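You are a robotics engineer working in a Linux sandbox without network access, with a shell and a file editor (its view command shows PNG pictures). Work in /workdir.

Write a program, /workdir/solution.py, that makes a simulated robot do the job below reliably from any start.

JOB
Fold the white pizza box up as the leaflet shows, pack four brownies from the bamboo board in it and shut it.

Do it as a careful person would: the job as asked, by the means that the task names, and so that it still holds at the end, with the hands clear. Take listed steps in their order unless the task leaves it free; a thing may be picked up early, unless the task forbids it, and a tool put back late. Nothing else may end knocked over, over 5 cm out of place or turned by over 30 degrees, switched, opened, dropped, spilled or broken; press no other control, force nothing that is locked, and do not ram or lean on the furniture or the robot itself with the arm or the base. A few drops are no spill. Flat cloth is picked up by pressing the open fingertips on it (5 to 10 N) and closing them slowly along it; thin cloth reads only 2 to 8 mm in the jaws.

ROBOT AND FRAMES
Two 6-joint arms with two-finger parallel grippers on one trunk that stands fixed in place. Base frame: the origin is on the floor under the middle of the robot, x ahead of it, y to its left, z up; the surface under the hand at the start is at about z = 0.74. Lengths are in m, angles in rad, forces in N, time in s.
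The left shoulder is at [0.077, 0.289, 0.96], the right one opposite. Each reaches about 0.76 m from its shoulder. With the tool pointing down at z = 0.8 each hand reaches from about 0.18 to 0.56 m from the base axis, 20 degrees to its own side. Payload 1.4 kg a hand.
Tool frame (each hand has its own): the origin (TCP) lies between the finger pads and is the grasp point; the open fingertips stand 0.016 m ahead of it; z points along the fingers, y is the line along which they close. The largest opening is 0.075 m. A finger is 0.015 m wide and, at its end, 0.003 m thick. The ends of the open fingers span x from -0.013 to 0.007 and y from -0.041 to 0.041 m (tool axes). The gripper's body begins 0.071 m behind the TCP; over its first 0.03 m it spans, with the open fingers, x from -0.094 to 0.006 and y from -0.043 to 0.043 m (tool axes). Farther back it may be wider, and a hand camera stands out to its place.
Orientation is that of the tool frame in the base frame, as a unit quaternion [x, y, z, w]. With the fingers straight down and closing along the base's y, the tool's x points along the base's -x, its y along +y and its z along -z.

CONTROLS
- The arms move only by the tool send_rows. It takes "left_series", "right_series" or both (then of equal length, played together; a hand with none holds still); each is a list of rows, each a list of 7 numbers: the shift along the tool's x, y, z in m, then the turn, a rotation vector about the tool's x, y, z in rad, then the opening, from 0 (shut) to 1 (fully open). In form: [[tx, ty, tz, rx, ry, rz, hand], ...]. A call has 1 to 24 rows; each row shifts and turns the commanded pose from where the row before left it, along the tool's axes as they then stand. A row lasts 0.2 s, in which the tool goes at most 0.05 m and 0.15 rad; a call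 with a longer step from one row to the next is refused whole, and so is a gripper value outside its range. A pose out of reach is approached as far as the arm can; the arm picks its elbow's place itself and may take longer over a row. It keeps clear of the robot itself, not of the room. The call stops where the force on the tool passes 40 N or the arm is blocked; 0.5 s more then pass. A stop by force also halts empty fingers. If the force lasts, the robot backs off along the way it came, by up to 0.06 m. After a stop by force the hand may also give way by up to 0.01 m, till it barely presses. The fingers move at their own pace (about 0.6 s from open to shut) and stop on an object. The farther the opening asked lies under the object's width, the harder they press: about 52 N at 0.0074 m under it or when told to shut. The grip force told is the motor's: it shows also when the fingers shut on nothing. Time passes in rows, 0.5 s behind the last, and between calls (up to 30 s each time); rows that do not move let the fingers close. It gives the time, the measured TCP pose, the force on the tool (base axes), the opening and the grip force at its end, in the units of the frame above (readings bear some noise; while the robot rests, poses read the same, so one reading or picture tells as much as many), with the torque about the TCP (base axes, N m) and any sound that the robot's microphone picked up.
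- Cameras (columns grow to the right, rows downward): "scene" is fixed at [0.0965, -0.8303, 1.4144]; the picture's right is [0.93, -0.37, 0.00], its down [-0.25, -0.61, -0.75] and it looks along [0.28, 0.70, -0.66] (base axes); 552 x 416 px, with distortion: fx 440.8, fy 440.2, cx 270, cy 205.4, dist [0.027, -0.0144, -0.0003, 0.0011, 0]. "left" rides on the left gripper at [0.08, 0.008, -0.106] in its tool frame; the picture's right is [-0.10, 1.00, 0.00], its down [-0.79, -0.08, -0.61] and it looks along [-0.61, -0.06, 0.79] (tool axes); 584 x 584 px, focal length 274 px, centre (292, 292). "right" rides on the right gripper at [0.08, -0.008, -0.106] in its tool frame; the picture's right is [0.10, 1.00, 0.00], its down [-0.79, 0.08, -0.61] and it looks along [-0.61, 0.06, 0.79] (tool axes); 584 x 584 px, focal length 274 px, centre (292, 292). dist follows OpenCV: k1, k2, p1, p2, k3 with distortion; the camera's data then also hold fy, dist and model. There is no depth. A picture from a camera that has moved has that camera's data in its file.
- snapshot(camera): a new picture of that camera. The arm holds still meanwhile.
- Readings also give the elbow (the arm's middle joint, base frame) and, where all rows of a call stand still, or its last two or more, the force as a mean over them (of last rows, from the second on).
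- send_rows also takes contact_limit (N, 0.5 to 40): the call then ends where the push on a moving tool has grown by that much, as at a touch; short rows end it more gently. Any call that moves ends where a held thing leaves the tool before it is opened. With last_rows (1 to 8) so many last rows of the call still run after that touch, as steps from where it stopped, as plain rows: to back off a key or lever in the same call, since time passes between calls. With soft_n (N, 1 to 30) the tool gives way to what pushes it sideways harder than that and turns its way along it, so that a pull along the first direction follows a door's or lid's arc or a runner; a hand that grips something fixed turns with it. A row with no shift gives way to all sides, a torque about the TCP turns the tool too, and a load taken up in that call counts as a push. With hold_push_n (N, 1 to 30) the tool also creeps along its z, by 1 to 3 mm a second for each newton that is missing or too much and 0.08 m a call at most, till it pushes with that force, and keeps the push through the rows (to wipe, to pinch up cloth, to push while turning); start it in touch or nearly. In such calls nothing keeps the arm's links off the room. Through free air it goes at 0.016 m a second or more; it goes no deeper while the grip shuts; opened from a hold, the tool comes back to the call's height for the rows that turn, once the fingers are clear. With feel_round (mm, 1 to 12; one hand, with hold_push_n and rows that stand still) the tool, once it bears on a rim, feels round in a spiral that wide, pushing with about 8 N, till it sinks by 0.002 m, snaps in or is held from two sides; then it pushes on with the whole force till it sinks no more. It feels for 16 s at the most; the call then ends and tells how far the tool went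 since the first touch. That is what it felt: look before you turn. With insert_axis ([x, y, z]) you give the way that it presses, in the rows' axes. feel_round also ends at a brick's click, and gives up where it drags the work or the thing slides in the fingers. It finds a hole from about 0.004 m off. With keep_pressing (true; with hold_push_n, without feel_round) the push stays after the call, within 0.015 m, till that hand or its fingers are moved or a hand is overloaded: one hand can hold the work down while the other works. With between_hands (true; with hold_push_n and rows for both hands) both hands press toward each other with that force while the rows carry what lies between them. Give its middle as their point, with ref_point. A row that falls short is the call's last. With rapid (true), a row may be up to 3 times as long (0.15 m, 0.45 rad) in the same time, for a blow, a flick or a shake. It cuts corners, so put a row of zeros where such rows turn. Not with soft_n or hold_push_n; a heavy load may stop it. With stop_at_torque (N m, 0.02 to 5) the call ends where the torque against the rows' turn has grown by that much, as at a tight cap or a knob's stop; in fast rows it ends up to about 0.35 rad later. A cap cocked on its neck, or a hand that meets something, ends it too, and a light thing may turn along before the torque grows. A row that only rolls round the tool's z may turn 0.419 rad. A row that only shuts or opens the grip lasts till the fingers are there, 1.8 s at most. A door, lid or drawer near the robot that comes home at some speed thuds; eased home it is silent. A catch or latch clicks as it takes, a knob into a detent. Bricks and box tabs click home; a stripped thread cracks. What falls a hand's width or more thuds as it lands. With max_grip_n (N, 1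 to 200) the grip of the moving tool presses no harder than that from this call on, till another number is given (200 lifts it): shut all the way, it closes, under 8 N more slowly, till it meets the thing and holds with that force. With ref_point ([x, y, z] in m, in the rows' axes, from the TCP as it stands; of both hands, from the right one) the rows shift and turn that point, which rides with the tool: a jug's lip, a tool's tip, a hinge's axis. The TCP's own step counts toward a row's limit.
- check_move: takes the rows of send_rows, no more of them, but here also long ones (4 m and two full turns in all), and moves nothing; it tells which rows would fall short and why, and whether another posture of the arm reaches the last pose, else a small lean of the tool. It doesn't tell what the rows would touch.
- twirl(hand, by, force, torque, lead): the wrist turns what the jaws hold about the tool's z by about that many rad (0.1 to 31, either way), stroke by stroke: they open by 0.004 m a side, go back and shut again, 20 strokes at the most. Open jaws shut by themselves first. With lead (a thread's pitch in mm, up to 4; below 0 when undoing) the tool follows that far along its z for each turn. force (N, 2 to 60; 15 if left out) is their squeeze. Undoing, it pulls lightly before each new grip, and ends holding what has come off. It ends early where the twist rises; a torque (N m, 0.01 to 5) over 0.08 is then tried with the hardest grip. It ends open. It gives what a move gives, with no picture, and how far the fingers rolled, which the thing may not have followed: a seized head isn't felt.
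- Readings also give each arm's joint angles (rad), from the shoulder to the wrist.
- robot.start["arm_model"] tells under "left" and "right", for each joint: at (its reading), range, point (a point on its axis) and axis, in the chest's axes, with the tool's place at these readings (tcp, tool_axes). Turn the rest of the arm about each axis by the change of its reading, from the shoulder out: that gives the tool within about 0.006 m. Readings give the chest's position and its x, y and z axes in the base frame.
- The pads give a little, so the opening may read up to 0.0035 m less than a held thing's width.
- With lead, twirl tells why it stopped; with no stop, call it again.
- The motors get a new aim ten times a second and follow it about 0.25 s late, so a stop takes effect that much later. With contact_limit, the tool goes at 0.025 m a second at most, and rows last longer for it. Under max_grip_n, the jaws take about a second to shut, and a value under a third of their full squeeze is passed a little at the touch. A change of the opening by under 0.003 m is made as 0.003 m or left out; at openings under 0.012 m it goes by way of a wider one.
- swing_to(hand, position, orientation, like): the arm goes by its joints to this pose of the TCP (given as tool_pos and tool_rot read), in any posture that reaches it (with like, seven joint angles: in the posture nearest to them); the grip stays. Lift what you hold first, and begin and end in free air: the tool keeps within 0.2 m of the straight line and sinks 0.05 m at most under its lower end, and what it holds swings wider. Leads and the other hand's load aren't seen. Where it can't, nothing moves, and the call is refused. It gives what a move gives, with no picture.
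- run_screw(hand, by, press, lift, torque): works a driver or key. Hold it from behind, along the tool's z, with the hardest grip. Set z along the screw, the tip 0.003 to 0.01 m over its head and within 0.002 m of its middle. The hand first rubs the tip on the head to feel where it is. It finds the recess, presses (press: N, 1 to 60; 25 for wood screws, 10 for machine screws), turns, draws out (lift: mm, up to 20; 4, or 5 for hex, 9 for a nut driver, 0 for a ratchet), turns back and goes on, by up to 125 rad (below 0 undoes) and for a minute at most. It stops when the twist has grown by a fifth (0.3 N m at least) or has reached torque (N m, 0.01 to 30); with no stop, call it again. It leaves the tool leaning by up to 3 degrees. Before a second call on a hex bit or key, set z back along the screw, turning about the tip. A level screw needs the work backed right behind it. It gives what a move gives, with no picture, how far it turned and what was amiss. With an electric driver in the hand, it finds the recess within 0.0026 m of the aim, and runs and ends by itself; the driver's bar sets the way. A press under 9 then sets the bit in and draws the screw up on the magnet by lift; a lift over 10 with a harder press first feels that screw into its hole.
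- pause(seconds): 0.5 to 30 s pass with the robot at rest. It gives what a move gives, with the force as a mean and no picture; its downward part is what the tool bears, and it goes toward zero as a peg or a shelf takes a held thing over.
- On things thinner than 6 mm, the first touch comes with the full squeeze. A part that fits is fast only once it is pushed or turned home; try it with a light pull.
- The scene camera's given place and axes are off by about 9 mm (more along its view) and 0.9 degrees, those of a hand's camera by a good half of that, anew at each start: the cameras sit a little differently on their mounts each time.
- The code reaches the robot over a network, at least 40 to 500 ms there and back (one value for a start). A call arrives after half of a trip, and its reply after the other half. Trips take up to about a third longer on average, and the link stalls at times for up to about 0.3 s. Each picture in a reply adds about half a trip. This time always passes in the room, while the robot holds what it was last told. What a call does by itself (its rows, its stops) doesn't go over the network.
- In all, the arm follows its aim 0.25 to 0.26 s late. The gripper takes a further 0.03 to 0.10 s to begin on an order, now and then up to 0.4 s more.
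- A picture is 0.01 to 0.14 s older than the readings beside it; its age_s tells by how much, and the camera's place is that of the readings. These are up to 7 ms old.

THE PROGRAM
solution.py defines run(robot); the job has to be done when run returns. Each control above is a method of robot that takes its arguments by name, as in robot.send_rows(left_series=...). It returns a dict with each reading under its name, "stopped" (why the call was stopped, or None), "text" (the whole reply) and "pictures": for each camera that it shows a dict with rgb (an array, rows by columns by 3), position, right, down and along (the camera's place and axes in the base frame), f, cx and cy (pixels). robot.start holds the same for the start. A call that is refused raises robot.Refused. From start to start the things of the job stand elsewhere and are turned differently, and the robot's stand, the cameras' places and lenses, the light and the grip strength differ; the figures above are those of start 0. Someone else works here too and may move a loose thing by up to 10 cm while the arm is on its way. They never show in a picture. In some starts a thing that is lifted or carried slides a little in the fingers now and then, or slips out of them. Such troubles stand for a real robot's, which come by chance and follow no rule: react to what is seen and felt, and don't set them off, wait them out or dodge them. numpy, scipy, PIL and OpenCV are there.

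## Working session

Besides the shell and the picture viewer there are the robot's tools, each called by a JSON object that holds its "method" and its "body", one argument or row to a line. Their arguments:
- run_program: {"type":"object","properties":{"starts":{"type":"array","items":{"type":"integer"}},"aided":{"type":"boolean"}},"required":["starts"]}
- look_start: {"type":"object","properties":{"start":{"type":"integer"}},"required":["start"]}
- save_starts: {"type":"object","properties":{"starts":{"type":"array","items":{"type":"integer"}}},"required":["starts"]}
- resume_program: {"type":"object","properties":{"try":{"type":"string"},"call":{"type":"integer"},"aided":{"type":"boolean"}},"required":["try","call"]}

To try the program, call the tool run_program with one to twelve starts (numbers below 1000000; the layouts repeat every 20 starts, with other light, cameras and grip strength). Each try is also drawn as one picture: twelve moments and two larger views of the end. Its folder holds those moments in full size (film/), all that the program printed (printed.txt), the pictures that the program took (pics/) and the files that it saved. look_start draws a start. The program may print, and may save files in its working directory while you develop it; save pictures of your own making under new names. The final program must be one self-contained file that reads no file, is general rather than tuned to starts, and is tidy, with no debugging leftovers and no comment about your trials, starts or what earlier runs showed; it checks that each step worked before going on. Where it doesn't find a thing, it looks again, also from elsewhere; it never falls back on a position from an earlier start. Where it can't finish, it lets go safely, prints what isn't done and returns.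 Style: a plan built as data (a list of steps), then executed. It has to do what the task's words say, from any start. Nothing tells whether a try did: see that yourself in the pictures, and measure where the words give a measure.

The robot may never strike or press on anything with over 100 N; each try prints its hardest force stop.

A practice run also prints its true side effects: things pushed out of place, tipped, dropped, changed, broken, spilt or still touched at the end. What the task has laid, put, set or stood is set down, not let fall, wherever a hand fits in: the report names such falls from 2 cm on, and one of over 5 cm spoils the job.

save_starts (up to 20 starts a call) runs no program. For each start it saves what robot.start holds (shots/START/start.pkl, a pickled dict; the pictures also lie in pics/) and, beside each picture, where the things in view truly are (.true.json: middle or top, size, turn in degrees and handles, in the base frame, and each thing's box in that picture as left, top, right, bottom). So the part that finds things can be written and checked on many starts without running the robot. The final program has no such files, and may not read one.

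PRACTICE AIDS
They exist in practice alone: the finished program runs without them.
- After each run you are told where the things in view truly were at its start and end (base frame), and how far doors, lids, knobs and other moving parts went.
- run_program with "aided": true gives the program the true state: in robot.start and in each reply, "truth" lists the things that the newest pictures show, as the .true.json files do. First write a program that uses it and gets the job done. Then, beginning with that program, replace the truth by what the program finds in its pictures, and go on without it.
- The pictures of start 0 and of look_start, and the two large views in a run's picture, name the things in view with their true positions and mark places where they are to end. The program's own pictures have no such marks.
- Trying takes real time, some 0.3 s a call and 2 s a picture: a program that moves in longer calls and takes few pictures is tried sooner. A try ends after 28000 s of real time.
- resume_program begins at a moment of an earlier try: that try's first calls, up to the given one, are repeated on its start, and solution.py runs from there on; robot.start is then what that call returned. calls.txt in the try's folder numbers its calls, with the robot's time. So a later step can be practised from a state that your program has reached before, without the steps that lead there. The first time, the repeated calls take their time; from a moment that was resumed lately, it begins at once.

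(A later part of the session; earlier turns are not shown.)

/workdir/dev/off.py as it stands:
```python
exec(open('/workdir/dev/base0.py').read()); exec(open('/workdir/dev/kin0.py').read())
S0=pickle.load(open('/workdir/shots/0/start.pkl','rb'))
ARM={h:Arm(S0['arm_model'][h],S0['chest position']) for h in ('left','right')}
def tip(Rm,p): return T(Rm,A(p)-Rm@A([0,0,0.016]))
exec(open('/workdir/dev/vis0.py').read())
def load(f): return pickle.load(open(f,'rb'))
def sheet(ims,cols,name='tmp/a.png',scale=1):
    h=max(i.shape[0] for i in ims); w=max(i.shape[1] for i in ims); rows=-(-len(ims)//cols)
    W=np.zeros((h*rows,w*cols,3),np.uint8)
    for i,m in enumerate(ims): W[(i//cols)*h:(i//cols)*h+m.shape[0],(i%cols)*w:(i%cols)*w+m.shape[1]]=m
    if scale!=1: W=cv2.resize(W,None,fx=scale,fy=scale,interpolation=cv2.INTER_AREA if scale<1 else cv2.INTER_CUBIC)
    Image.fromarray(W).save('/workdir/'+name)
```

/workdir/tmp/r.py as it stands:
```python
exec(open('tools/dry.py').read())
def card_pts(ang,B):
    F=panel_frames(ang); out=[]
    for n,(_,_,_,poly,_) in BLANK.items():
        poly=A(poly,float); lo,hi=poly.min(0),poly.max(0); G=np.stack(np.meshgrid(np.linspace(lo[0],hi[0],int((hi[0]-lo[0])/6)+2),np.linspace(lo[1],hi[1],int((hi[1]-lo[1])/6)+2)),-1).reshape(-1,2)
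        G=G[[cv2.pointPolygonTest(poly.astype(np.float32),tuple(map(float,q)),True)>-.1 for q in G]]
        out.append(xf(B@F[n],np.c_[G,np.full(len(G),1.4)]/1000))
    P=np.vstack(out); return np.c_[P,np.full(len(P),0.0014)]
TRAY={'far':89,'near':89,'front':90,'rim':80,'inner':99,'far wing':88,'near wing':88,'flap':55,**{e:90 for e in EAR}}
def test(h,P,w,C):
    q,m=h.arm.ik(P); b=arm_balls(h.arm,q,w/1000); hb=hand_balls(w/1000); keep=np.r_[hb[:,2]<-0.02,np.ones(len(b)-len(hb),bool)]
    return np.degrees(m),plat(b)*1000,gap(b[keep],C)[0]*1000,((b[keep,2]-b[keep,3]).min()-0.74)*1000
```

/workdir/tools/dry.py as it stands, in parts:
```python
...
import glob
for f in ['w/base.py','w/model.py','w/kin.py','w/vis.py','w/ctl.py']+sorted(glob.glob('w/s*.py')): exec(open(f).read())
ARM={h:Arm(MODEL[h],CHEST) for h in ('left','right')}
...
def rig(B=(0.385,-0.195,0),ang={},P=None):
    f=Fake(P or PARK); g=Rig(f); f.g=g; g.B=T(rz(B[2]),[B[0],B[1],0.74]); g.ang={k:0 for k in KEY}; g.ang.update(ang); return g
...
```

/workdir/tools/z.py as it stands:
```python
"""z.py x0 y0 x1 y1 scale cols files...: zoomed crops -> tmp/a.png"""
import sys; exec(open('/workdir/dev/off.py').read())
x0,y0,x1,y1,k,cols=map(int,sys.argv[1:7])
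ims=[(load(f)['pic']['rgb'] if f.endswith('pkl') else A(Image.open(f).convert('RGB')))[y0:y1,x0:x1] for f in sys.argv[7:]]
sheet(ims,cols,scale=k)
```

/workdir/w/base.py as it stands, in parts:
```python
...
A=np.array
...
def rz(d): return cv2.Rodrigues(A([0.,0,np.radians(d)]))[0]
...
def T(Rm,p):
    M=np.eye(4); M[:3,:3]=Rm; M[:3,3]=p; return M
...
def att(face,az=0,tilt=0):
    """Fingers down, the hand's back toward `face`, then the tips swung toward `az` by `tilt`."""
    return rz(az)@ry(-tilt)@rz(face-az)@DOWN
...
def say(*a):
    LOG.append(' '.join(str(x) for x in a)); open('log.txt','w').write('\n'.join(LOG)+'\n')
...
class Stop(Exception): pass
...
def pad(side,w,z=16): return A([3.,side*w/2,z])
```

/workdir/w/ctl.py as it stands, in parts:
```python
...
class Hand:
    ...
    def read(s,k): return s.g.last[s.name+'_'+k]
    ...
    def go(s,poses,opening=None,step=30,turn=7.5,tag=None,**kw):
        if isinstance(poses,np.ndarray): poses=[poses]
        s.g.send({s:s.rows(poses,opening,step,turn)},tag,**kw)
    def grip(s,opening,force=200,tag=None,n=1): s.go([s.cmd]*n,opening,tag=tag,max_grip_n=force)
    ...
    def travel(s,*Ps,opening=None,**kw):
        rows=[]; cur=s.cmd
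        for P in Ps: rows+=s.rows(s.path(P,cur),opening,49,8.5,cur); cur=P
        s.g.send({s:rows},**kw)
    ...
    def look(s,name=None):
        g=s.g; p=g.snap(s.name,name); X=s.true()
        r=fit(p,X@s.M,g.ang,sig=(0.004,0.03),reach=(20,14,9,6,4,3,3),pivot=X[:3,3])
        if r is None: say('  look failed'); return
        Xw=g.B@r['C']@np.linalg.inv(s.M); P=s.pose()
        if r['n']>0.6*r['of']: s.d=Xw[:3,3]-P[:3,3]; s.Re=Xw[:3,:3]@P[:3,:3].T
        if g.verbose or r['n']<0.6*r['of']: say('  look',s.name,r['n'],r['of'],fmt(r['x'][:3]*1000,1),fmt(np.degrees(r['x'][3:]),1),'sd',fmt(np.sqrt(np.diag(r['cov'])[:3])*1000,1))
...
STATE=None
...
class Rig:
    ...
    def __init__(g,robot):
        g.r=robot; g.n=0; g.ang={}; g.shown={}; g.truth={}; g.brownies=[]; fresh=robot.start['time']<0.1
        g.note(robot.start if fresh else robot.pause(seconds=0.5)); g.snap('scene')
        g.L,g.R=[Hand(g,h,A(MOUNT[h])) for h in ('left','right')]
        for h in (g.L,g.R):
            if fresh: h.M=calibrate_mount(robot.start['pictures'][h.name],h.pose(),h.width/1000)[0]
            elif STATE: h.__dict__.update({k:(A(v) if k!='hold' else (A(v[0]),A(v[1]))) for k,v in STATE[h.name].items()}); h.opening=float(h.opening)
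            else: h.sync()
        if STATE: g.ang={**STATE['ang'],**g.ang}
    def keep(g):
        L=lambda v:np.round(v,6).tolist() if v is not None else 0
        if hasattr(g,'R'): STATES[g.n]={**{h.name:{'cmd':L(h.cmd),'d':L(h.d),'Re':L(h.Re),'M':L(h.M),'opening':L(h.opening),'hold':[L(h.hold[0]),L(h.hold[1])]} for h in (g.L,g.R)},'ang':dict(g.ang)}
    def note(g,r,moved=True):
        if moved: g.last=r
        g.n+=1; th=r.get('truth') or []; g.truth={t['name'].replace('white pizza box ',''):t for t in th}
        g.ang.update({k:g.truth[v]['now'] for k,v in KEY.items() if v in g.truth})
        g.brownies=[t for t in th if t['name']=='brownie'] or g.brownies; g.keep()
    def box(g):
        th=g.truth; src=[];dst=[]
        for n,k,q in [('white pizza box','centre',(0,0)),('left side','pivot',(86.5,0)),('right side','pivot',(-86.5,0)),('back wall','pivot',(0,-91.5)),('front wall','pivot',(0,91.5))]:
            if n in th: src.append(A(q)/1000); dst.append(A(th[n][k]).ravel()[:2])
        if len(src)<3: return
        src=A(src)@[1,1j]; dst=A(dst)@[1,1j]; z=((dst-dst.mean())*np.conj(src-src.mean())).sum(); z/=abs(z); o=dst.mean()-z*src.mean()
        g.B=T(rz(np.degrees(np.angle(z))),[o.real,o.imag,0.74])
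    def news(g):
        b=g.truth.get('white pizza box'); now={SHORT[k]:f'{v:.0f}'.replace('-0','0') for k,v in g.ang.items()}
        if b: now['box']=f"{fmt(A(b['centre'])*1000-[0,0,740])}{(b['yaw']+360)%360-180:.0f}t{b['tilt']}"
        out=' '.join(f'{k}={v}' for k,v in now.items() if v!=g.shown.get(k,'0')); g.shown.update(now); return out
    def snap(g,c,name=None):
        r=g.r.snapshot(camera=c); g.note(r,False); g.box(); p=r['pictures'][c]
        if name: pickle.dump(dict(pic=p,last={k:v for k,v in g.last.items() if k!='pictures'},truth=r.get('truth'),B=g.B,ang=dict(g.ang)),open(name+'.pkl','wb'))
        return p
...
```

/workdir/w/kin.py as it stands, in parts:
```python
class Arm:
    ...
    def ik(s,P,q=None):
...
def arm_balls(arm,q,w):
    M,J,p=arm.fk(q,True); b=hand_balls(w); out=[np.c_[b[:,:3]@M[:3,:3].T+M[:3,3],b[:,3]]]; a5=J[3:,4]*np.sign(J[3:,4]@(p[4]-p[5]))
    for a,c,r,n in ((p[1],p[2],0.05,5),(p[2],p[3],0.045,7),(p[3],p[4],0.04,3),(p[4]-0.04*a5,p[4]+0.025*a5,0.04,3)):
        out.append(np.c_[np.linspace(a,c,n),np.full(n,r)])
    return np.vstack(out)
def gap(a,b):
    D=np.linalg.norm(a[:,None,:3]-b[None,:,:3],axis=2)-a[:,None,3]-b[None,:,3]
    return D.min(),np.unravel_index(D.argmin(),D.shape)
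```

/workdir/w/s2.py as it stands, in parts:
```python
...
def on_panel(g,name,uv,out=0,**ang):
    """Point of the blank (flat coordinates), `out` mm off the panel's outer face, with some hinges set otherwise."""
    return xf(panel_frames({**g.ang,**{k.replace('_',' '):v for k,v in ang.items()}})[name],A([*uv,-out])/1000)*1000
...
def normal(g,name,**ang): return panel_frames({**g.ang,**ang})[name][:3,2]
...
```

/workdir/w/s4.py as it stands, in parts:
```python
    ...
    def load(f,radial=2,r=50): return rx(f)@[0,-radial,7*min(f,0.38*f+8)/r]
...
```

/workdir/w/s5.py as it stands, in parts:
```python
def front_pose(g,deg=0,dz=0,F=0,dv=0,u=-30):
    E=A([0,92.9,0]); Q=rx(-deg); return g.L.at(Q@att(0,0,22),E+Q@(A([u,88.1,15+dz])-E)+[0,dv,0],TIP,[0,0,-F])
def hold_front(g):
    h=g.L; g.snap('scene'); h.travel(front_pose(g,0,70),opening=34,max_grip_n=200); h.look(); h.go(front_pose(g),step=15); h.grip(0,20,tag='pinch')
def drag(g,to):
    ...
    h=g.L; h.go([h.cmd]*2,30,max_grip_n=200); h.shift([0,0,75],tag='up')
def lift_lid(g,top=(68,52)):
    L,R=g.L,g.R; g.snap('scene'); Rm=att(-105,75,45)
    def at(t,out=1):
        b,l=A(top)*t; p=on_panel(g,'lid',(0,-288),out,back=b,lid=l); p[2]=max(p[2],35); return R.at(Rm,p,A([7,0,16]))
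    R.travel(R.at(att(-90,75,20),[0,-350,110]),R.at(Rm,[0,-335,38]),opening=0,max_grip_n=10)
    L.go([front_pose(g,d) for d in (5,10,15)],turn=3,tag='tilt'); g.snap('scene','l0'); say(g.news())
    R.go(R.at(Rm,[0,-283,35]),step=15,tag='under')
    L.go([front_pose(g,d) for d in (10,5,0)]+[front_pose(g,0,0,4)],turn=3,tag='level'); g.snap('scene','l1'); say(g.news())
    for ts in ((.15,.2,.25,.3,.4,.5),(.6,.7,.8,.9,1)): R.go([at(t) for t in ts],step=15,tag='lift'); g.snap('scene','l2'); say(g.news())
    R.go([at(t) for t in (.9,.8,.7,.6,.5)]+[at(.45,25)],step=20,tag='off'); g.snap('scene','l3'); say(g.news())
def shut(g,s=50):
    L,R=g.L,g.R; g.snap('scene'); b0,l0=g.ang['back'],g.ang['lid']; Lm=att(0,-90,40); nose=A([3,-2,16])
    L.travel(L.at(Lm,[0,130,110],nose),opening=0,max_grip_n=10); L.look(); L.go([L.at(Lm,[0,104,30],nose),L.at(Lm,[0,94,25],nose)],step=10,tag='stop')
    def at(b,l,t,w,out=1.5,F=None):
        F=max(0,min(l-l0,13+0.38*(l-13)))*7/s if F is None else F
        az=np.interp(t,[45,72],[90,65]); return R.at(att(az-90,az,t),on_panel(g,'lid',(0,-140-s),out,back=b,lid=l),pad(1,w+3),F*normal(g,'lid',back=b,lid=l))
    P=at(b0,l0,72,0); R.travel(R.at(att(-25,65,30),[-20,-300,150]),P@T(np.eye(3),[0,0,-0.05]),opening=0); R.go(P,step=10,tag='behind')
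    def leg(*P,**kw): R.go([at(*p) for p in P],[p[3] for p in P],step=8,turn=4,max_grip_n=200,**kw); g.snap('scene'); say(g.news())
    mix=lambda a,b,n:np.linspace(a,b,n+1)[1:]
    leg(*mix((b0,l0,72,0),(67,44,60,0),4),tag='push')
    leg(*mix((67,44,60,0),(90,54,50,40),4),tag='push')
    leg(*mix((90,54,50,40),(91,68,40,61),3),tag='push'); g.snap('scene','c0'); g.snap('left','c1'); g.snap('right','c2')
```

```bash
cd /workdir; ./lg
```

```text
== hold_front @2
                                        ~~~~~~^^^^^^^^^^^^^^^^^^^^^^^^^^^^^^^^^^^^^^^^^^^^^^^^^^^^^^^^^^^^^^^
  File "solution.py", line 238, in at
    X=s.g.B@T(Rm,(A(p)-Rm@pt)/1000); P=T(s.Re.T@X[:3,:3],X[:3,3]-s.d); s.pt=pt
      ^^^^^
AttributeError: 'Rig' object has no attribute 'B'
```

```bash
cd /workdir; python3 - <<'E'
s=open('w/ctl.py').read()
s=s.replace("        if len(src)<3: return\n","""        b=th.get('white pizza box')
        if b and b['tilt']>1: return
        if len(src)<3:
            if b: g.B=T(rz(b['yaw']+180),[*b['centre'][:2],0.74])
            return
""")
s=s.replace("'ang':dict(g.ang)}","'ang':dict(g.ang),'B':L(g.B)}")
s=s.replace("        g.note(robot.start if fresh","        if STATE and 'B' in STATE: g.B=A(STATE['B'])\n        g.note(robot.start if fresh")
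open('w/ctl.py','w').write(s)
E
./b "(hold_front,),(drag,(0.38,-0.155,0)),(lift_lid,),(drop_front,),(shut,)" 046 163; python3 -c "
import pickle;d=pickle.load(open('runs/046_start0/end.pkl','rb'))
for t in d['truth']:
    if t['name'] in ('white pizza box','white pizza box lid'): print(t)"
```

```text
resume 046_start0 760
{'name': 'white pizza box', 'centre': [0.378, -0.123, 0.741], 'size': [0.173, 0.183, 0.003], 'yaw': -177.0, 'tilt': 0, 'foot_top_z': [0.74, 0.743]}
{'name': 'white pizza box lid', 'centre': [0.391, -0.348, 0.741], 'moves': 'turns', 'axis': [-1.0, -0.06, 0.0], 'pivot': [0.386, -0.262, 0.741], 'now': -0.0, 'shut_open': [90.0, 0.0]}
```

{"method": "resume_program", "body": {
  "try": "046_start0",
  "call": 760,
  "aided": true
}}

```text
start 0: the program ran to its end; ended at 1149 s after 30 calls; force stops 0; side effects: bake box flap is still touched; picture: runs/048_start0/film.png
truly, at the start (base frame, m): white pizza box middle [0.397, -0.187, 0.741], turned 178.0 degrees; brownie middle [0.341, 0.063, 0.762], turned -86.0 degrees; white pizza box inside top [0.397, -0.188, 0.743], turned 178.0 degrees; brownie middle [0.426, 0.071, 0.762], turned -81.0 degrees; brownie middle [0.417, 0.157, 0.762], turned -88.0 degrees; brownie middle [0.333, 0.148, 0.762], turned -79.0 degrees; bamboo board middle [0.38, 0.11, 0.746], turned -83.0 degrees; white pizza box right side middle [0.286, -0.182, 0.741], turned to 0.0 degrees (shut 90.0, open 0.0); white pizza box front wall middle [0.402, -0.071, 0.741], turned to -0.0 degrees (shut 90.0, open 0.0); white pizza box right front ear middle [0.291, -0.065, 0.741], turned to -0.0 degrees (shut 90.0, open 0.0); white pizza box back wall middle [0.392, -0.302, 0.741], turned to -0.0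 degrees (shut 90.0, open 0.0); white pizza box wall top middle [0.403, -0.044, 0.741], turned to -0.0 degrees (shut 90.0, open 0.0); white pizza box right back ear middle [0.282, -0.297, 0.741], turned to 0.0 degrees (shut 90.0, open 0.0); white pizza box left side middle [0.507, -0.191, 0.741], turned to 0.0 degrees (shut 90.0, open 0.0); white pizza box inner wall middle [0.404, -0.017, 0.741], turned to 0.0 degrees (shut 90.0, open 0.0); white pizza box left front ear middle [0.512, -0.074, 0.741], turned to -0.0 degrees (shut 90.0, open 0.0)
truly, at the end (base frame, m): white pizza box middle [0.385, -0.144, 0.742], turned -179.0 degrees; brownie middle [0.341, 0.063, 0.762], turned -86.0 degrees; white pizza box inside top [0.385, -0.146, 0.743], turned -179.0 degrees; brownie middle [0.426, 0.071, 0.762], turned -81.0 degrees; brownie middle [0.417, 0.157, 0.762], turned -88.0 degrees; brownie middle [0.333, 0.148, 0.762], turned -79.0 degrees; white pizza box front wall middle [0.383, -0.053, 0.766], turned to 89.6 degrees (shut 90.0, open 0.0); white pizza box inner wall middle [0.383, -0.06, 0.767], turned to 101.5 degrees (shut 90.0, open 0.0); white pizza box wall top middle [0.383, -0.056, 0.79], turned to 77.4 degrees (shut 90.0, open 0.0); white pizza box lid middle [0.39, -0.371, 0.741], turned to 0.0 degrees (shut 90.0, open 0.0); white pizza box right lid wing middle [0.307, -0.376, 0.76], turned to 86.7 degrees (shut 90.0, open 0.0); white pizza box left lid wing middle [0.472, -0.372, 0.76], turned to 89.5 degrees (shut 90.0, open 0.0); white pizza box lid flap middle [0.392, -0.474, 0.75], turned to 27.1 degrees (shut 90.0, open 0.0); white pizza box back wall middle [0.387, -0.26, 0.742], turned to -0.1 degrees (shut 90.0, open 0.0); white pizza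 box left side middle [0.472, -0.142, 0.766], turned to 88.6 degrees (shut 90.0, open 0.0); white pizza box right side middle [0.298, -0.146, 0.766], turned to 88.6 degrees (shut 90.0, open 0.0)
truly, parts that move: white pizza box right side turns from 90 (shut) to 0 (open) degrees: 0 at the start, 0 to 88.7 on the way, 88.6 at the end; white pizza box front wall turns from 90 (shut) to 0 (open) degrees: -0 at the start, -0 to 90.5 on the way, 89.6 at the end; white pizza box right front ear turns from 90 (shut) to 0 (open) degrees: -0 at the start, -0 to 90 on the way, 89.6 at the end; white pizza box back wall turns from 90 (shut) to 0 (open) degrees: -0 at the start, -0.1 to 0.3 on the way, -0.1 at the end; white pizza box wall top turns from 90 (shut) to 0 (open) degrees: -0 at the start, -0 to 79.5 on the way, 77.4 at the end; white pizza box right back ear turns from 90 (shut) to 0 (open) degrees: 0 at the start, 0 to 90.1 on the way, 90.1 at the end; white pizza box left side turns from 90 (shut) to 0 (open) degrees: 0 at the start, 0 to 88.7 on the way, 88.6 at the end; white pizza box inner wall turns from 90 (shut) to 0 (open) degrees: 0 at the start, 0 to 101.5 on the way, 101.5 at the end
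```

```bash
cd /workdir; ./lg
```

```text
== hold_front @2
[7] pinch L(-31,86,15) e(-1,-2,-0) F(-0,1,0) w9 g23 | N=89 Nf=90 Fb=89 Nb=90 Fw=90 Nw=87 flap=55 F=88 Ff=90 fr=90 rim=80 in=101 box=(379,-124,2)4t0
== drag (0.38, -0.155, 0) @7
[8] drag L(-30,87,15) e(-0,-1,0) F(-1,1,1) w9 g23 | box=(383,-154,2)1t0
[9]  L(-32,87,15) e(-0,-1,0) F(-1,1,1) w9 g23 | 
== lift_lid @9
[12] tilt L(-31,93,16) e(-1,1,0) F(1,-2,4) w9 g24 | lid=-11 flap=43 F=89 rim=79 box=(383,-149,22)1t13

[14] under R(-2,-284,34) e(-2,-1,-1) F(0,-3,0) w0 g40 | lid=-12 in=102 box=(383,-149,22)2t13
[15] level L(-32,97,14) e(2,5,4) F(-2,5,7) w9 g24 | lid=0 flap=31 box=(384,-144,1)1t0

[17] lift R(-2,-210,153) e(-2,-2,-2) F(1,-1,-0) w0 g40 | 

[19] lift R(-2,-38,175) e(-2,-1,-1) F(2,-0,0) w0 g40 | 

[21] off R(-1,-243,130) e(-1,-1,-0) F(-2,2,1) w0 g40 | flap=43

== drop_front @22
[24] up L(-34,84,83) e(1,1,-2) F(1,-2,-0) w30 g0 | rim=77
== shut @24
  look left 145 275 (-0.8,-0.3,-1.4) (0.2,-0.0,1.3) sd (1.1,2.4,1.4)
[28] stop L(-2,94,25) e(-2,0,0) F(-1,1,1) w0 g0 | 
   ! the right forearm leant on something, up to 14 N / stopped in row 20 (right hand): the arm was blocked (forearm on something outside); the commanded pose is now the measured one
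[29] None R(-18,-239,24) e(4,-5,12) F(0,0,2) w0 g40 | flap=27 box=(385,-144,2)1t0
STOPPED
[30] end 
```

```bash
cd /workdir; python3 - <<'E'
s=open('w/s5.py').read()
a="    R.travel(R.at(att(-90,75,20),[0,-350,110]),R.at(Rm,[0,-335,38]),opening=0,max_grip_n=10)\n"
s=s.replace(a,"    R.travel(R.at(att(-80,70,15),[0,-365,120]),opening=0,max_grip_n=10)\n")
s=s.replace("    R.go(R.at(Rm,[0,-283,35]),step=15,tag='under')","    R.go([R.at(att(-100,70,35),[0,-345,40]),R.at(Rm,[0,-310,35]),R.at(Rm,[0,-283,35])],step=15,tag='under')")
s=s.replace("h.grip(0,20,tag='pinch')","h.grip(0,15,tag='pinch')")
s=s.replace("P=at(b0,l0,72,0);","P=at(b0,l0,72,0)\n    if b0<25: raise Stop()\n   ")
open('w/s5.py','w').write(s)
E
./b "(hold_front,),(drag,(0.38,-0.155,0)),(lift_lid,),(drop_front,),(shut,)"; tools/d "{'far':89,'near':89,'front':90,'rim':80,'inner':99,'back':33,'lid':25}" "(0.38,-0.155,0)";  ./b "(hold_front,),(drag,(0.38,-0.155,0)),(lift_lid,),(drop_front,),(shut,)" 046 163
```

```text
resume 046_start0 760Traceback (most recent call last):
  File "<stdin>", line 3, in <module>
  File "<string>", line 38, in rig
  File "<string>", line 83, in __init__
  File "<string>", line 60, in sync
  File "<string>", line 92, in note
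  File "<string>", line 87, in keep
AttributeError: 'Rig' object has no attribute 'B'
```

{"method": "resume_program", "body": {
  "try": "046_start0",
  "call": 760,
  "aided": true
}}

```text
start 0: the program ran to its end; ended at 1159 s after 36 calls; force stops 1, the hardest at 45 N; side effects: bake box front is still touched; bake box back is still touched; picture: runs/049_start0/film.png
truly, at the start (base frame, m): white pizza box middle [0.397, -0.187, 0.741], turned 178.0 degrees; brownie middle [0.341, 0.063, 0.762], turned -86.0 degrees; white pizza box inside top [0.397, -0.188, 0.743], turned 178.0 degrees; brownie middle [0.426, 0.071, 0.762], turned -81.0 degrees; brownie middle [0.417, 0.157, 0.762], turned -88.0 degrees; brownie middle [0.333, 0.148, 0.762], turned -79.0 degrees; bamboo board middle [0.38, 0.11, 0.746], turned -83.0 degrees; white pizza box right side middle [0.286, -0.182, 0.741], turned to 0.0 degrees (shut 90.0, open 0.0); white pizza box front wall middle [0.402, -0.071, 0.741], turned to -0.0 degrees (shut 90.0, open 0.0); white pizza box right front ear middle [0.291, -0.065, 0.741], turned to -0.0 degrees (shut 90.0, open 0.0); white pizza box back wall middle [0.392, -0.302, 0.741], turned to -0.0 degrees (shut 90.0, open 0.0); white pizza box wall top middle [0.403, -0.044, 0.741], turned to -0.0 degrees (shut 90.0, open 0.0); white pizza box right back ear middle [0.282, -0.297, 0.741], turned to 0.0 degrees (shut 90.0, open 0.0); white pizza box left side middle [0.507, -0.191, 0.741], turned to 0.0 degrees (shut 90.0, open 0.0); white pizza box inner wall middle [0.404, -0.017, 0.741], turned to 0.0 degrees (shut 90.0, open 0.0); white pizza box left front ear middle [0.512, -0.074, 0.741], turned to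 -0.0 degrees (shut 90.0, open 0.0)
truly, at the end (base frame, m): white pizza box middle [0.393, -0.115, 0.741], turned -167.0 degrees; brownie middle [0.341, 0.063, 0.762], turned -86.0 degrees; white pizza box inside top [0.393, -0.117, 0.743], turned -167.0 degrees; brownie middle [0.426, 0.071, 0.762], turned -81.0 degrees; brownie middle [0.417, 0.157, 0.762], turned -88.0 degrees; brownie middle [0.333, 0.148, 0.762], turned -79.0 degrees; white pizza box front wall middle [0.371, -0.026, 0.766], turned to 89.6 degrees (shut 90.0, open 0.0); white pizza box inner wall middle [0.373, -0.033, 0.767], turned to 101.6 degrees (shut 90.0, open 0.0); white pizza box wall top middle [0.372, -0.029, 0.79], turned to 77.4 degrees (shut 90.0, open 0.0); white pizza box back wall middle [0.414, -0.204, 0.766], turned to 91.1 degrees (shut 90.0, open 0.0); white pizza box right front ear middle [0.316, -0.043, 0.766], turned to 90.0 degrees (shut 90.0, open 0.0); white pizza box left back ear middle [0.471, -0.179, 0.766], turned to 107.3 degrees (shut 90.0, open 0.0); white pizza box right back ear middle [0.352, -0.208, 0.766], turned to 107.3 degrees (shut 90.0, open 0.0); white pizza box lid middle [0.408, -0.181, 0.873], turned to 14.7 degrees (shut 90.0, open 0.0); bamboo board middle [0.38, 0.11, 0.746], turned -83.0 degrees; white pizza box left side middle [0.478, -0.095, 0.766], turned to 88.3 degrees (shut 90.0, open 0.0)
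truly, parts that move: white pizza box right side turns from 90 (shut) to 0 (open) degrees: 0 at the start, 0 to 88.7 on the way, 88.3 at the end; white pizza box front wall turns from 90 (shut) to 0 (open) degrees: -0 at the start, -0 to 90.5 on the way, 89.6 at the end; white pizza box right front ear turns from 90 (shut) to 0 (open) degrees: -0 at the start, -0 to 90 on the way, 90 at the end; white pizza box back wall turns from 90 (shut) to 0 (open) degrees: -0 at the start, -0 to 92.5 on the way, 91.1 at the end; white pizza box wall top turns from 90 (shut) to 0 (open) degrees: -0 at the start, -0 to 79.6 on the way, 77.4 at the end; white pizza box right back ear turns from 90 (shut) to 0 (open) degrees: 0 at the start, 0 to 148.4 on the way, 107.3 at the end; white pizza box left side turns from 90 (shut) to 0 (open) degrees: 0 at the start, 0 to 88.7 on the way, 88.3 at the end; white pizza box inner wall turns from 90 (shut) to 0 (open) degrees: 0 at the start, 0 to 101.6 on the way, 101.6 at the end
```

```bash
cd /workdir; ./lg
```

```text
== hold_front @2
[7] pinch L(-31,86,15) e(-1,-2,0) F(-0,0,0) w9 g24 | N=89 Nf=90 Fb=89 Nb=90 Fw=90 Nw=87 flap=55 F=88 Ff=90 fr=90 rim=80 in=101 box=(379,-125,2)4t0
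== drag (0.38, -0.155, 0) @7
[8] drag L(-30,88,16) e(-0,-0,1) F(-2,2,0) w9 g24 | box=(384,-154,2)1t0
[9]  L(-32,88,16) e(-0,-0,1) F(-2,2,0) w9 g24 | 
== lift_lid @9
[12] tilt L(-31,92,16) e(-1,-0,0) F(1,0,4) w9 g24 | lid=-1 F=89 box=(385,-151,24)2t14

[14] under R(-3,-283,34) e(-2,-0,-1) F(1,-1,-0) w0 g40 | 
[15] level L(-30,85,15) e(4,-6,5) F(-0,1,8) w9 g23 | lid=10 box=(387,-157,4)2t1

[17] lift R(-1,-211,151) e(-1,-3,-4) F(1,-3,-1) w0 g40 | lid=13 box=(387,-157,5)2t2

   ! the left forearm leant on something, up to 7 N
[19] lift R(3,-44,173) e(3,-6,-2) F(2,-8,2) w0 g40 | lid=30 flap=-32 rim=79 box=(388,-155,2)2t1
box=(389,-155,2)2t1
   ! the left forearm leant on something, up to 5 N
[21] off R(-1,-242,130) e(-1,-1,-0) F(-2,2,0) w0 g40 | lid=11 flap=-6 box=(388,-155,2)2t0

== drop_front @22
[24] up L(-35,94,83) e(1,1,-2) F(1,-0,-2) w30 g0 | bk=39 flap=-5 rim=78 box=(388,-155,1)2t0
== shut @24
  look left 108 230 (-0.7,-0.3,-1.5) (0.1,0.0,0.9) sd (1.6,2.6,1.6)
[28] stop L(-1,94,25) e(-1,-0,0) F(-2,1,1) w0 g0 | Fb=90 flap=-4
[30] behind R(-2,-166,65) e(-2,-2,-1) F(0,-2,-2) w0 g40 | bk=48 lid=14 flap=-67 box=(385,-153,2)-1t0
[31] push R(1,-100,90) e(3,-8,-3) F(-1,-11,2) w0 g40 | N=88 Fb=93 Nb=93 bk=91 F=88 box=(390,-148,19)4t11
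Fb=94 Nb=94
[33] push R(12,-85,54) e(14,-32,-18) F(-1,-26,9) w38 g0 | Fb=148 Nb=148 bk=92 lid=15 box=(391,-129,1)7t0

   ! stopped in row 5 (right hand): the force on the tool passed its limit at 45 N (the readings are from after the stop); the commanded pose is now the measured one
[35] push R(13,-100,51) e(15,-53,-7) F(-0,-5,4) w53 g0 | Fb=118 Nb=118 lid=16 rim=77 in=102 box=(393,-115,1)13t0
STOPPED
[36] end Fb=114 Nb=114 bk=91
```

```bash
cd /workdir; ls runs/049_start0/pics | tr '\n' ' '; python3 - <<'E'
import glob,cv2,numpy as np
from PIL import Image
fs=sorted(glob.glob('runs/049_start0/pics/*scene.png'))[-10:]
ims=[cv2.resize(np.array(Image.open(f).convert('RGB'))[90:390,130:430],None,fx=1.3,fy=1.3,interpolation=cv2.INTER_CUBIC) for f in fs]
for f,i in zip(fs,ims): cv2.putText(i,f.split('/')[-1][:3],(5,20),0,0.7,(255,255,0),2)
Image.fromarray(np.vstack([np.hstack(ims[:5]),np.hstack(ims[5:])])).save('tmp/a.png')
E
```

```text
823_scene.json 823_scene.png 824_scene.json 824_scene.png 826_left.json 826_left.png 830_scene.json 830_scene.png 831_scene.json 831_scene.png 834_scene.json 834_scene.png 837_scene.json 837_scene.png 839_scene.json 839_scene.png 841_scene.json 841_scene.png 843_scene.json 843_scene.png 846_scene.json 846_scene.png 848_left.json 848_left.png 853_scene.json 853_scene.png 855_scene.json 855_scene.png 857_scene.json 857_scene.png 
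```

View /workdir/tmp/a.png

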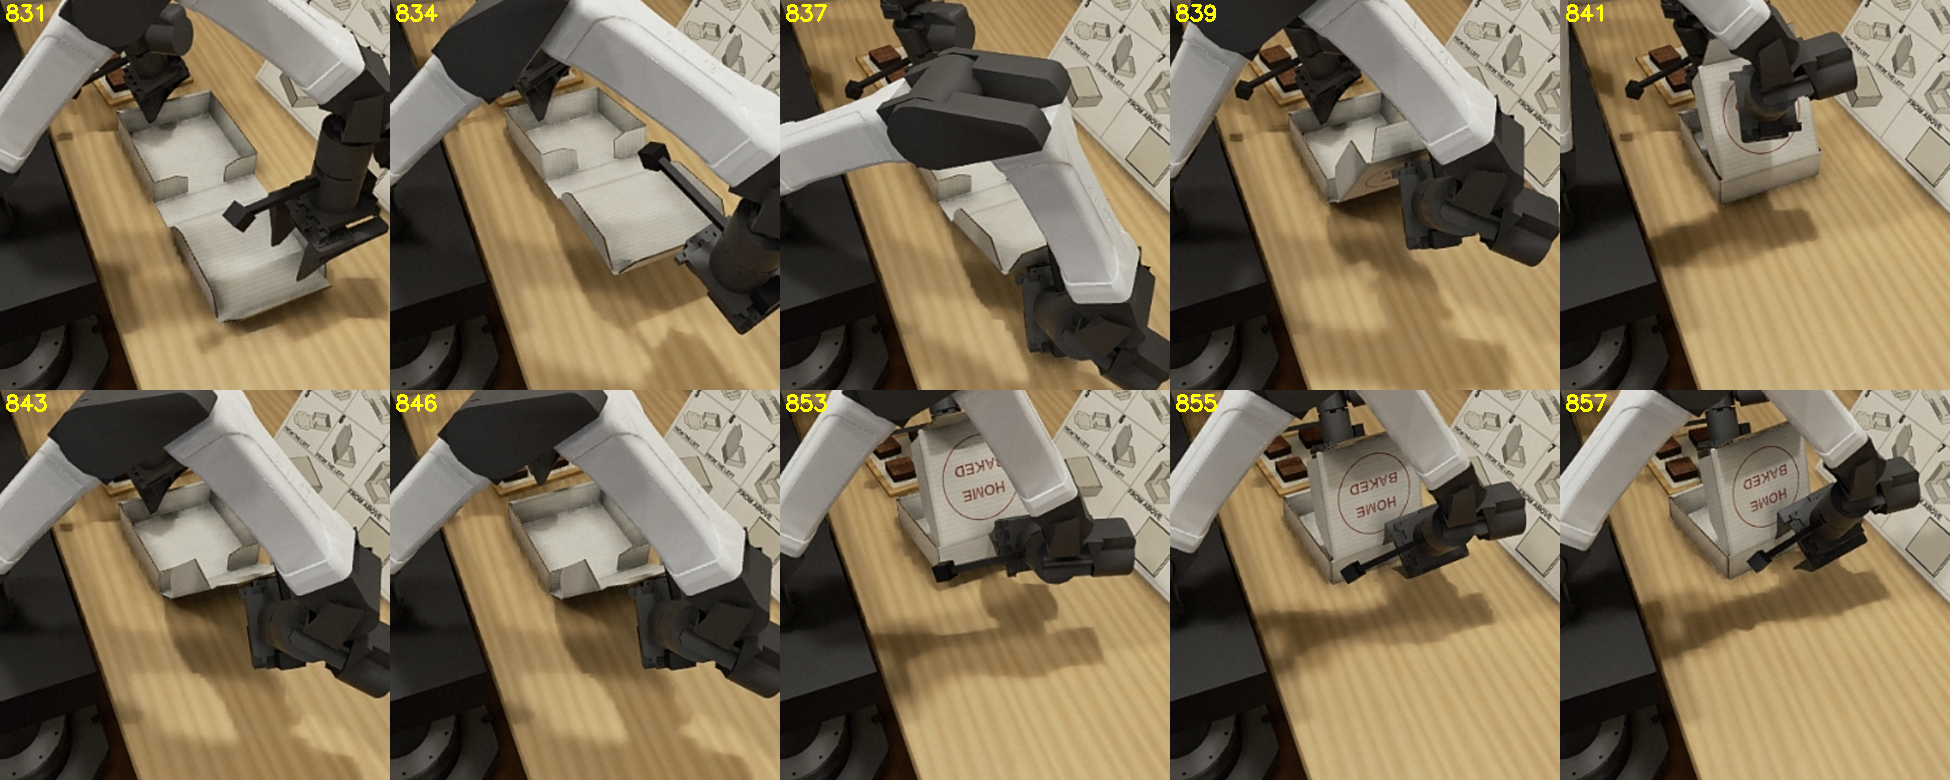

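```bash
cd /workdir; python3 tools/z.py 150 90 400 300 3 2 runs/049_start0/pics/{841,853,855,857}_scene.png; python3 - <<'E'
from PIL import Image
Image.open('/workdir/runs/049_start0/film.png').crop((0,600,1280,1000)).save('/workdir/tmp/b.png')
E
```

```text
(no output)
```

View /workdir/tmp/a.png

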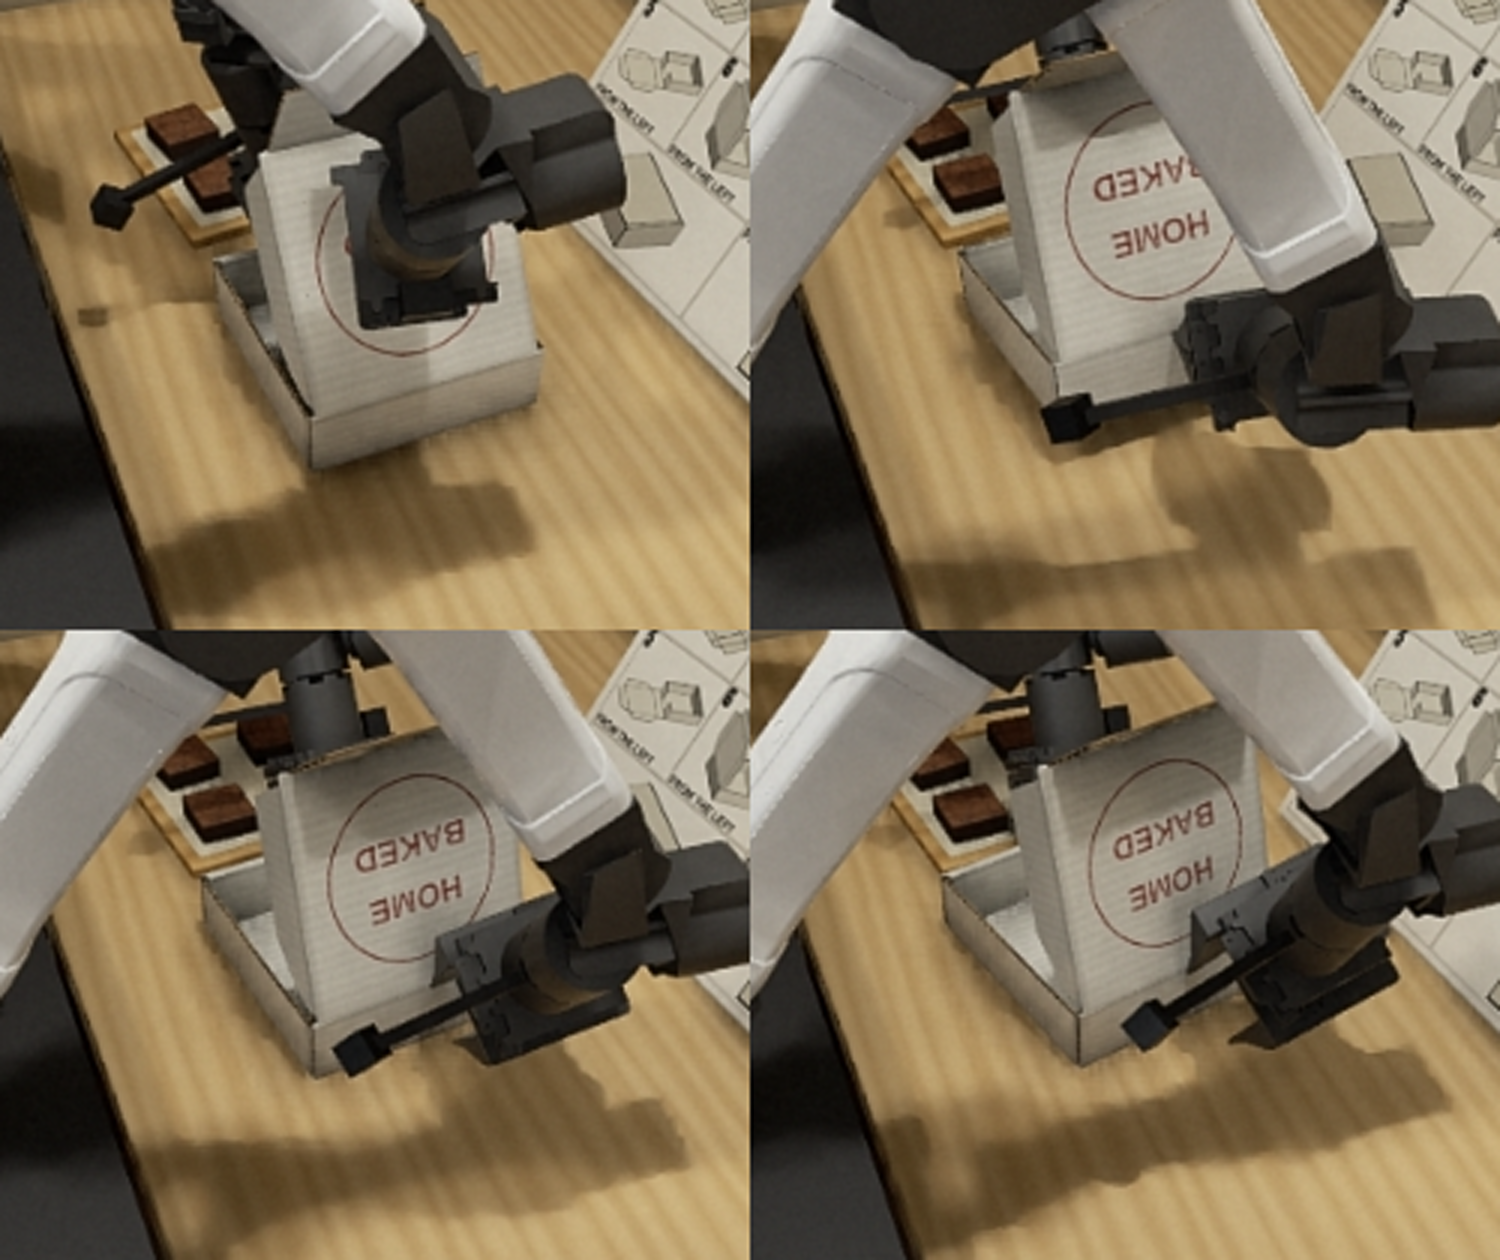

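```bash
cd /workdir; python3 - <<'E'
s=open('w/ctl.py').read()
s=s.replace("        if STATE and 'B' in STATE: g.B=A(STATE['B'])\n","        g.B=A(STATE['B']) if STATE and 'B' in STATE else np.eye(4)\n")
s=s.replace("    def box(g):","    def peek(g,*cams):\n        for c in cams: g.snap(c)\n        say('   ',g.news())\n    def box(g):")
open('w/ctl.py','w').write(s)
s=open('w/s5.py').read()
s=s[:s.index('def lift_lid')]+'''def mix(a,b,n): return list(np.linspace(a,b,n+1)[1:])
def lift_lid(g):
    L,R=g.L,g.R; g.snap('scene'); Rm=att(-105,75,45)
    def at(b,l,out=1): p=on_panel(g,'lid',(0,-288),out,back=b,lid=l); p[2]=max(p[2],35); return R.at(Rm,p,A([7,0,16]))
    R.travel(R.at(att(-80,70,15),[0,-365,120]),opening=0,max_grip_n=10)
    L.go([front_pose(g,d) for d in (5,10,15)],turn=3,tag='tilt')
    R.go([R.at(att(-100,70,35),[0,-345,40]),R.at(Rm,[0,-310,35]),R.at(Rm,[0,-283,35])],step=15,tag='under')
    L.go([front_pose(g,d) for d in (10,5,0)]+[front_pose(g,0,0,4)],turn=3,tag='level'); g.peek('scene','right')
    R.go([at(*p) for p in mix((5,5),(45,13),5)],step=15,tag='lift'); g.peek('scene','right','left')
    R.go([at(*p) for p in mix((45,13),(88,17),5)],step=15,tag='lift'); g.peek('scene','right','left')
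    R.go([at(*p) for p in mix((88,17),(42,6),5)]+[at(40,5,25)],step=20,tag='off'); g.peek('scene','right','left')
NOSE=A([3,0,16])
def hold_rim(g):
    L=g.L; Lm=att(0,-90,50); g.snap('scene')
    L.travel(L.at(Lm,[0,115,100]),opening=0,max_grip_n=10); L.look(); L.go([L.at(Lm,[0,87,62]),L.at(Lm,[0,87,54])],step=8,tag='at')
    L.go(L.at(Lm,[0,87,53],push=[0,0,-20]),step=4,tag='press'); g.peek('left')
def shut(g):
    R=g.R; g.snap('scene'); b0,l0=g.ang['back'],g.ang['lid']
    def at(b,l,s,t,w,out=1.5):
        F=max(0,min(l-l0,13+0.38*(l-13)))*7/s; az=np.interp(t,[42,55],[90,70])
        return R.at(att(az-90,az,t),on_panel(g,'lid',(0,-140-s),out,back=b,lid=l),pad(1,w+3),F*normal(g,'lid',back=b,lid=l))
    R.travel(at(b0,l0,140,55,0,25),opening=0); R.go(at(b0,l0,140,55,0),step=10,tag='behind')
    def leg(*P,**kw): R.go([at(*p) for p in P],[p[4] for p in P],step=10,turn=4,max_grip_n=200,**kw); g.peek('scene','left')
    way=[(b0,l0,140,55,0),(90,20,110,55,0),(90,35,85,52,0),(90,50,62,47,30),(90,62,52,42,61)]
    for a,b in zip(way,way[1:]): leg(*mix(a,b,4),tag='push')
    g.snap('scene','c0'); g.snap('left','c1'); g.snap('right','c2')
'''
open('w/s5.py','w').write(s)
E
S="(hold_front,),(drag,(0.38,-0.155,0)),(lift_lid,),(drop_front,),(hold_rim,),(shut,)"; ./b "$S"; tools/d "{'far':89,'near':89,'front':90,'rim':80,'inner':99,'back':40,'lid':8}" "(0.38,-0.155,0)";  ./b "$S" 046 163
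cat >> tmp/r.py <<'E'
E
cat > tmp/r2.py <<'E'
exec(open('tmp/r.py').read())
g=rig((0.38,-0.155,0),TRAY); R=g.R; L=g.L
for b,l,s,t,w in [(40,8,140,55,0),(60,13,125,55,0),(90,20,110,55,0),(90,35,85,52,0),(90,50,62,47,30),(90,62,52,42,61)]:
    g.ang.update(back=b,lid=l); C=card_pts(g.ang,g.B); az=np.interp(t,[42,55],[90,70])
    print(b,l,A(test(R,R.at(att(az-90,az,t),on_panel(g,'lid',(0,-140-s),1.5),pad(1,w+3)),w,C)).round(),A(test(L,L.at(att(0,-90,50),[0,87,53]),0,C)).round())
g.ang.update(back=88,lid=17); print(A(test(L,front_pose(g),9,card_pts(g.ang,g.B)[-200:])).round())
E
python3 tmp/r2.py
```

```text
hold_front {'lq': (22, (5, 'j', 3)), 'lplat': (21, 6), 'gap': (124, (5, 39, 20))}
drag (0.38, -0.155, 0) {'lq': (54, (8, 'j', 3)), 'lplat': (21, 8), 'gap': (145, (8, 39, 20))}
lift_lid {'rq': (15, (11, 'j', 3)), 'rplat': (50, 13), 'gap': (61, (21, 39, 4)), 'lq': (54, (14, 'j', 3)), 'lplat': (19, 14)}
drop_front {'lq': (41, (30, 'j', 3)), 'lplat': (19, 30), 'gap': (220, (30, 2, 22))}
hold_rim {'lq': (45, (32, 'j', 3)), 'lplat': (35, 32), 'gap': (231, (32, 2, 22))}
shut {'rq': (14, (37, 'j', 3)), 'rplat': (66, 37), 'gap': (173, (48, 6, 13))}
resume 046_start0 760
40 8 [ 15.  69.   1. 137.] [47. 66. 28. 60.]
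60 13 [ 27.  78.  11. 164.] [47. 66. 28. 60.]
90 20 [ 34.  92.  32. 157.] [47. 66. 28. 60.]
90 35 [ 36.  81.  34. 126.] [47. 66. 28. 60.]
90 50 [41. 76. 28. 79.] [47. 66. 28. 60.]
90 62 [45. 71. 24. 48.] [47. 66. 12. 60.]
[54. 21.  9. 48.]
```

```bash
cd /workdir; cat > tmp/r2.py <<'E'
exec(open('tmp/r.py').read())
g=rig((0.38,-0.155,0),TRAY); R=g.R; L=g.L
for b,l in ((70,14),(80,15),(88,17),(90,30)):
    g.ang.update(back=b,lid=l); C=card_pts(g.ang,g.B); C=C[C[:,2]>0.81]; B=arm_balls(L.arm,L.arm.ik(front_pose(g))[0],0.009); d,ij=gap(B,C); print(b,l,round(d*1000),ij,B[ij[0]],C[ij[1]])
E
python3 tmp/r2.py
```

```text
70 14 95 (np.int64(39), np.int64(1116)) [ 0.362 -0.118  0.956  0.04 ] [ 0.362 -0.251  0.986  0.001]
80 15 50 (np.int64(39), np.int64(1116)) [ 0.362 -0.118  0.956  0.04 ] [ 0.362 -0.205  0.982  0.001]
88 17 9 (np.int64(39), np.int64(1110)) [ 0.362 -0.118  0.956  0.04 ] [ 0.362 -0.166  0.971  0.001]
90 30 -28 (np.int64(39), np.int64(1094)) [ 0.362 -0.118  0.956  0.04 ] [ 0.362 -0.12   0.944  0.001]
```

{"method": "resume_program", "body": {
  "try": "046_start0",
  "call": 760,
  "aided": true
}}

```text
start 0: the program ran to its end; ended at 1165 s after 55 calls; force stops 0; side effects: bake box roll is still touched; bake box lid is still touched; bake box flap is still touched; picture: runs/050_start0/film.png
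truly, at the start (base frame, m): white pizza box middle [0.397, -0.187, 0.741], turned 178.0 degrees; brownie middle [0.341, 0.063, 0.762], turned -86.0 degrees; white pizza box inside top [0.397, -0.188, 0.743], turned 178.0 degrees; brownie middle [0.426, 0.071, 0.762], turned -81.0 degrees; brownie middle [0.417, 0.157, 0.762], turned -88.0 degrees; brownie middle [0.333, 0.148, 0.762], turned -79.0 degrees; bamboo board middle [0.38, 0.11, 0.746], turned -83.0 degrees; white pizza box right side middle [0.286, -0.182, 0.741], turned to 0.0 degrees (shut 90.0, open 0.0); white pizza box front wall middle [0.402, -0.071, 0.741], turned to -0.0 degrees (shut 90.0, open 0.0); white pizza box right front ear middle [0.291, -0.065, 0.741], turned to -0.0 degrees (shut 90.0, open 0.0); white pizza box back wall middle [0.392, -0.302, 0.741], turned to -0.0 degrees (shut 90.0, open 0.0); white pizza box wall top middle [0.403, -0.044, 0.741], turned to -0.0 degrees (shut 90.0, open 0.0); white pizza box right back ear middle [0.282, -0.297, 0.741], turned to 0.0 degrees (shut 90.0, open 0.0); white pizza box left side middle [0.507, -0.191, 0.741], turned to 0.0 degrees (shut 90.0, open 0.0); white pizza box inner wall middle [0.404, -0.017, 0.741], turned to 0.0 degrees (shut 90.0, open 0.0); white pizza box left front ear middle [0.512, -0.074, 0.741], turned to -0.0 degrees (shut 90.0, open 0.0)
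truly, at the end (base frame, m): white pizza box middle [0.389, -0.159, 0.741], turned -178.0 degrees; brownie middle [0.341, 0.063, 0.762], turned -86.0 degrees; white pizza box inside top [0.389, -0.161, 0.743], turned -178.0 degrees; brownie middle [0.426, 0.071, 0.762], turned -81.0 degrees; brownie middle [0.417, 0.157, 0.762], turned -88.0 degrees; brownie middle [0.333, 0.148, 0.762], turned -79.0 degrees; white pizza box wall top middle [0.385, -0.071, 0.79], turned to 89.5 degrees (shut 90.0, open 0.0); white pizza box lid flap middle [0.385, -0.069, 0.832], turned to 29.6 degrees (shut 90.0, open 0.0); white pizza box lid middle [0.389, -0.171, 0.813], turned to 78.6 degrees (shut 90.0, open 0.0); white pizza box front wall middle [0.385, -0.067, 0.766], turned to 90.1 degrees (shut 90.0, open 0.0); white pizza box left lid wing middle [0.471, -0.159, 0.796], turned to 89.4 degrees (shut 90.0, open 0.0); white pizza box back wall middle [0.392, -0.252, 0.766], turned to 85.7 degrees (shut 90.0, open 0.0); white pizza box right lid wing middle [0.306, -0.166, 0.796], turned to 87.3 degrees (shut 90.0, open 0.0); white pizza box right back ear middle [0.332, -0.25, 0.766], turned to 89.2 degrees (shut 90.0, open 0.0); white pizza box left side middle [0.475, -0.156, 0.766], turned to 89.2 degrees (shut 90.0, open 0.0); white pizza box right side middle [0.302, -0.162, 0.766], turned to 89.2 degrees (shut 90.0, open 0.0)
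truly, parts that move: white pizza box right side turns from 90 (shut) to 0 (open) degrees: 0 at the start, 0 to 89.2 on the way, 89.2 at the end; white pizza box front wall turns from 90 (shut) to 0 (open) degrees: -0 at the start, -0 to 90.7 on the way, 90.1 at the end; white pizza box right front ear turns from 90 (shut) to 0 (open) degrees: -0 at the start, -0 to 90 on the way, 89.6 at the end; white pizza box back wall turns from 90 (shut) to 0 (open) degrees: -0 at the start, -0 to 90.5 on the way, 85.7 at the end; white pizza box wall top turns from 90 (shut) to 0 (open) degrees: -0 at the start, -0 to 89.5 on the way, 89.5 at the end; white pizza box right back ear turns from 90 (shut) to 0 (open) degrees: 0 at the start, 0 to 90.1 on the way, 89.2 at the end; white pizza box left side turns from 90 (shut) to 0 (open) degrees: 0 at the start, 0 to 89.2 on the way, 89.2 at the end; white pizza box inner wall turns from 90 (shut) to 0 (open) degrees: 0 at the start, 0 to 101.1 on the way, 91.3 at the end
```

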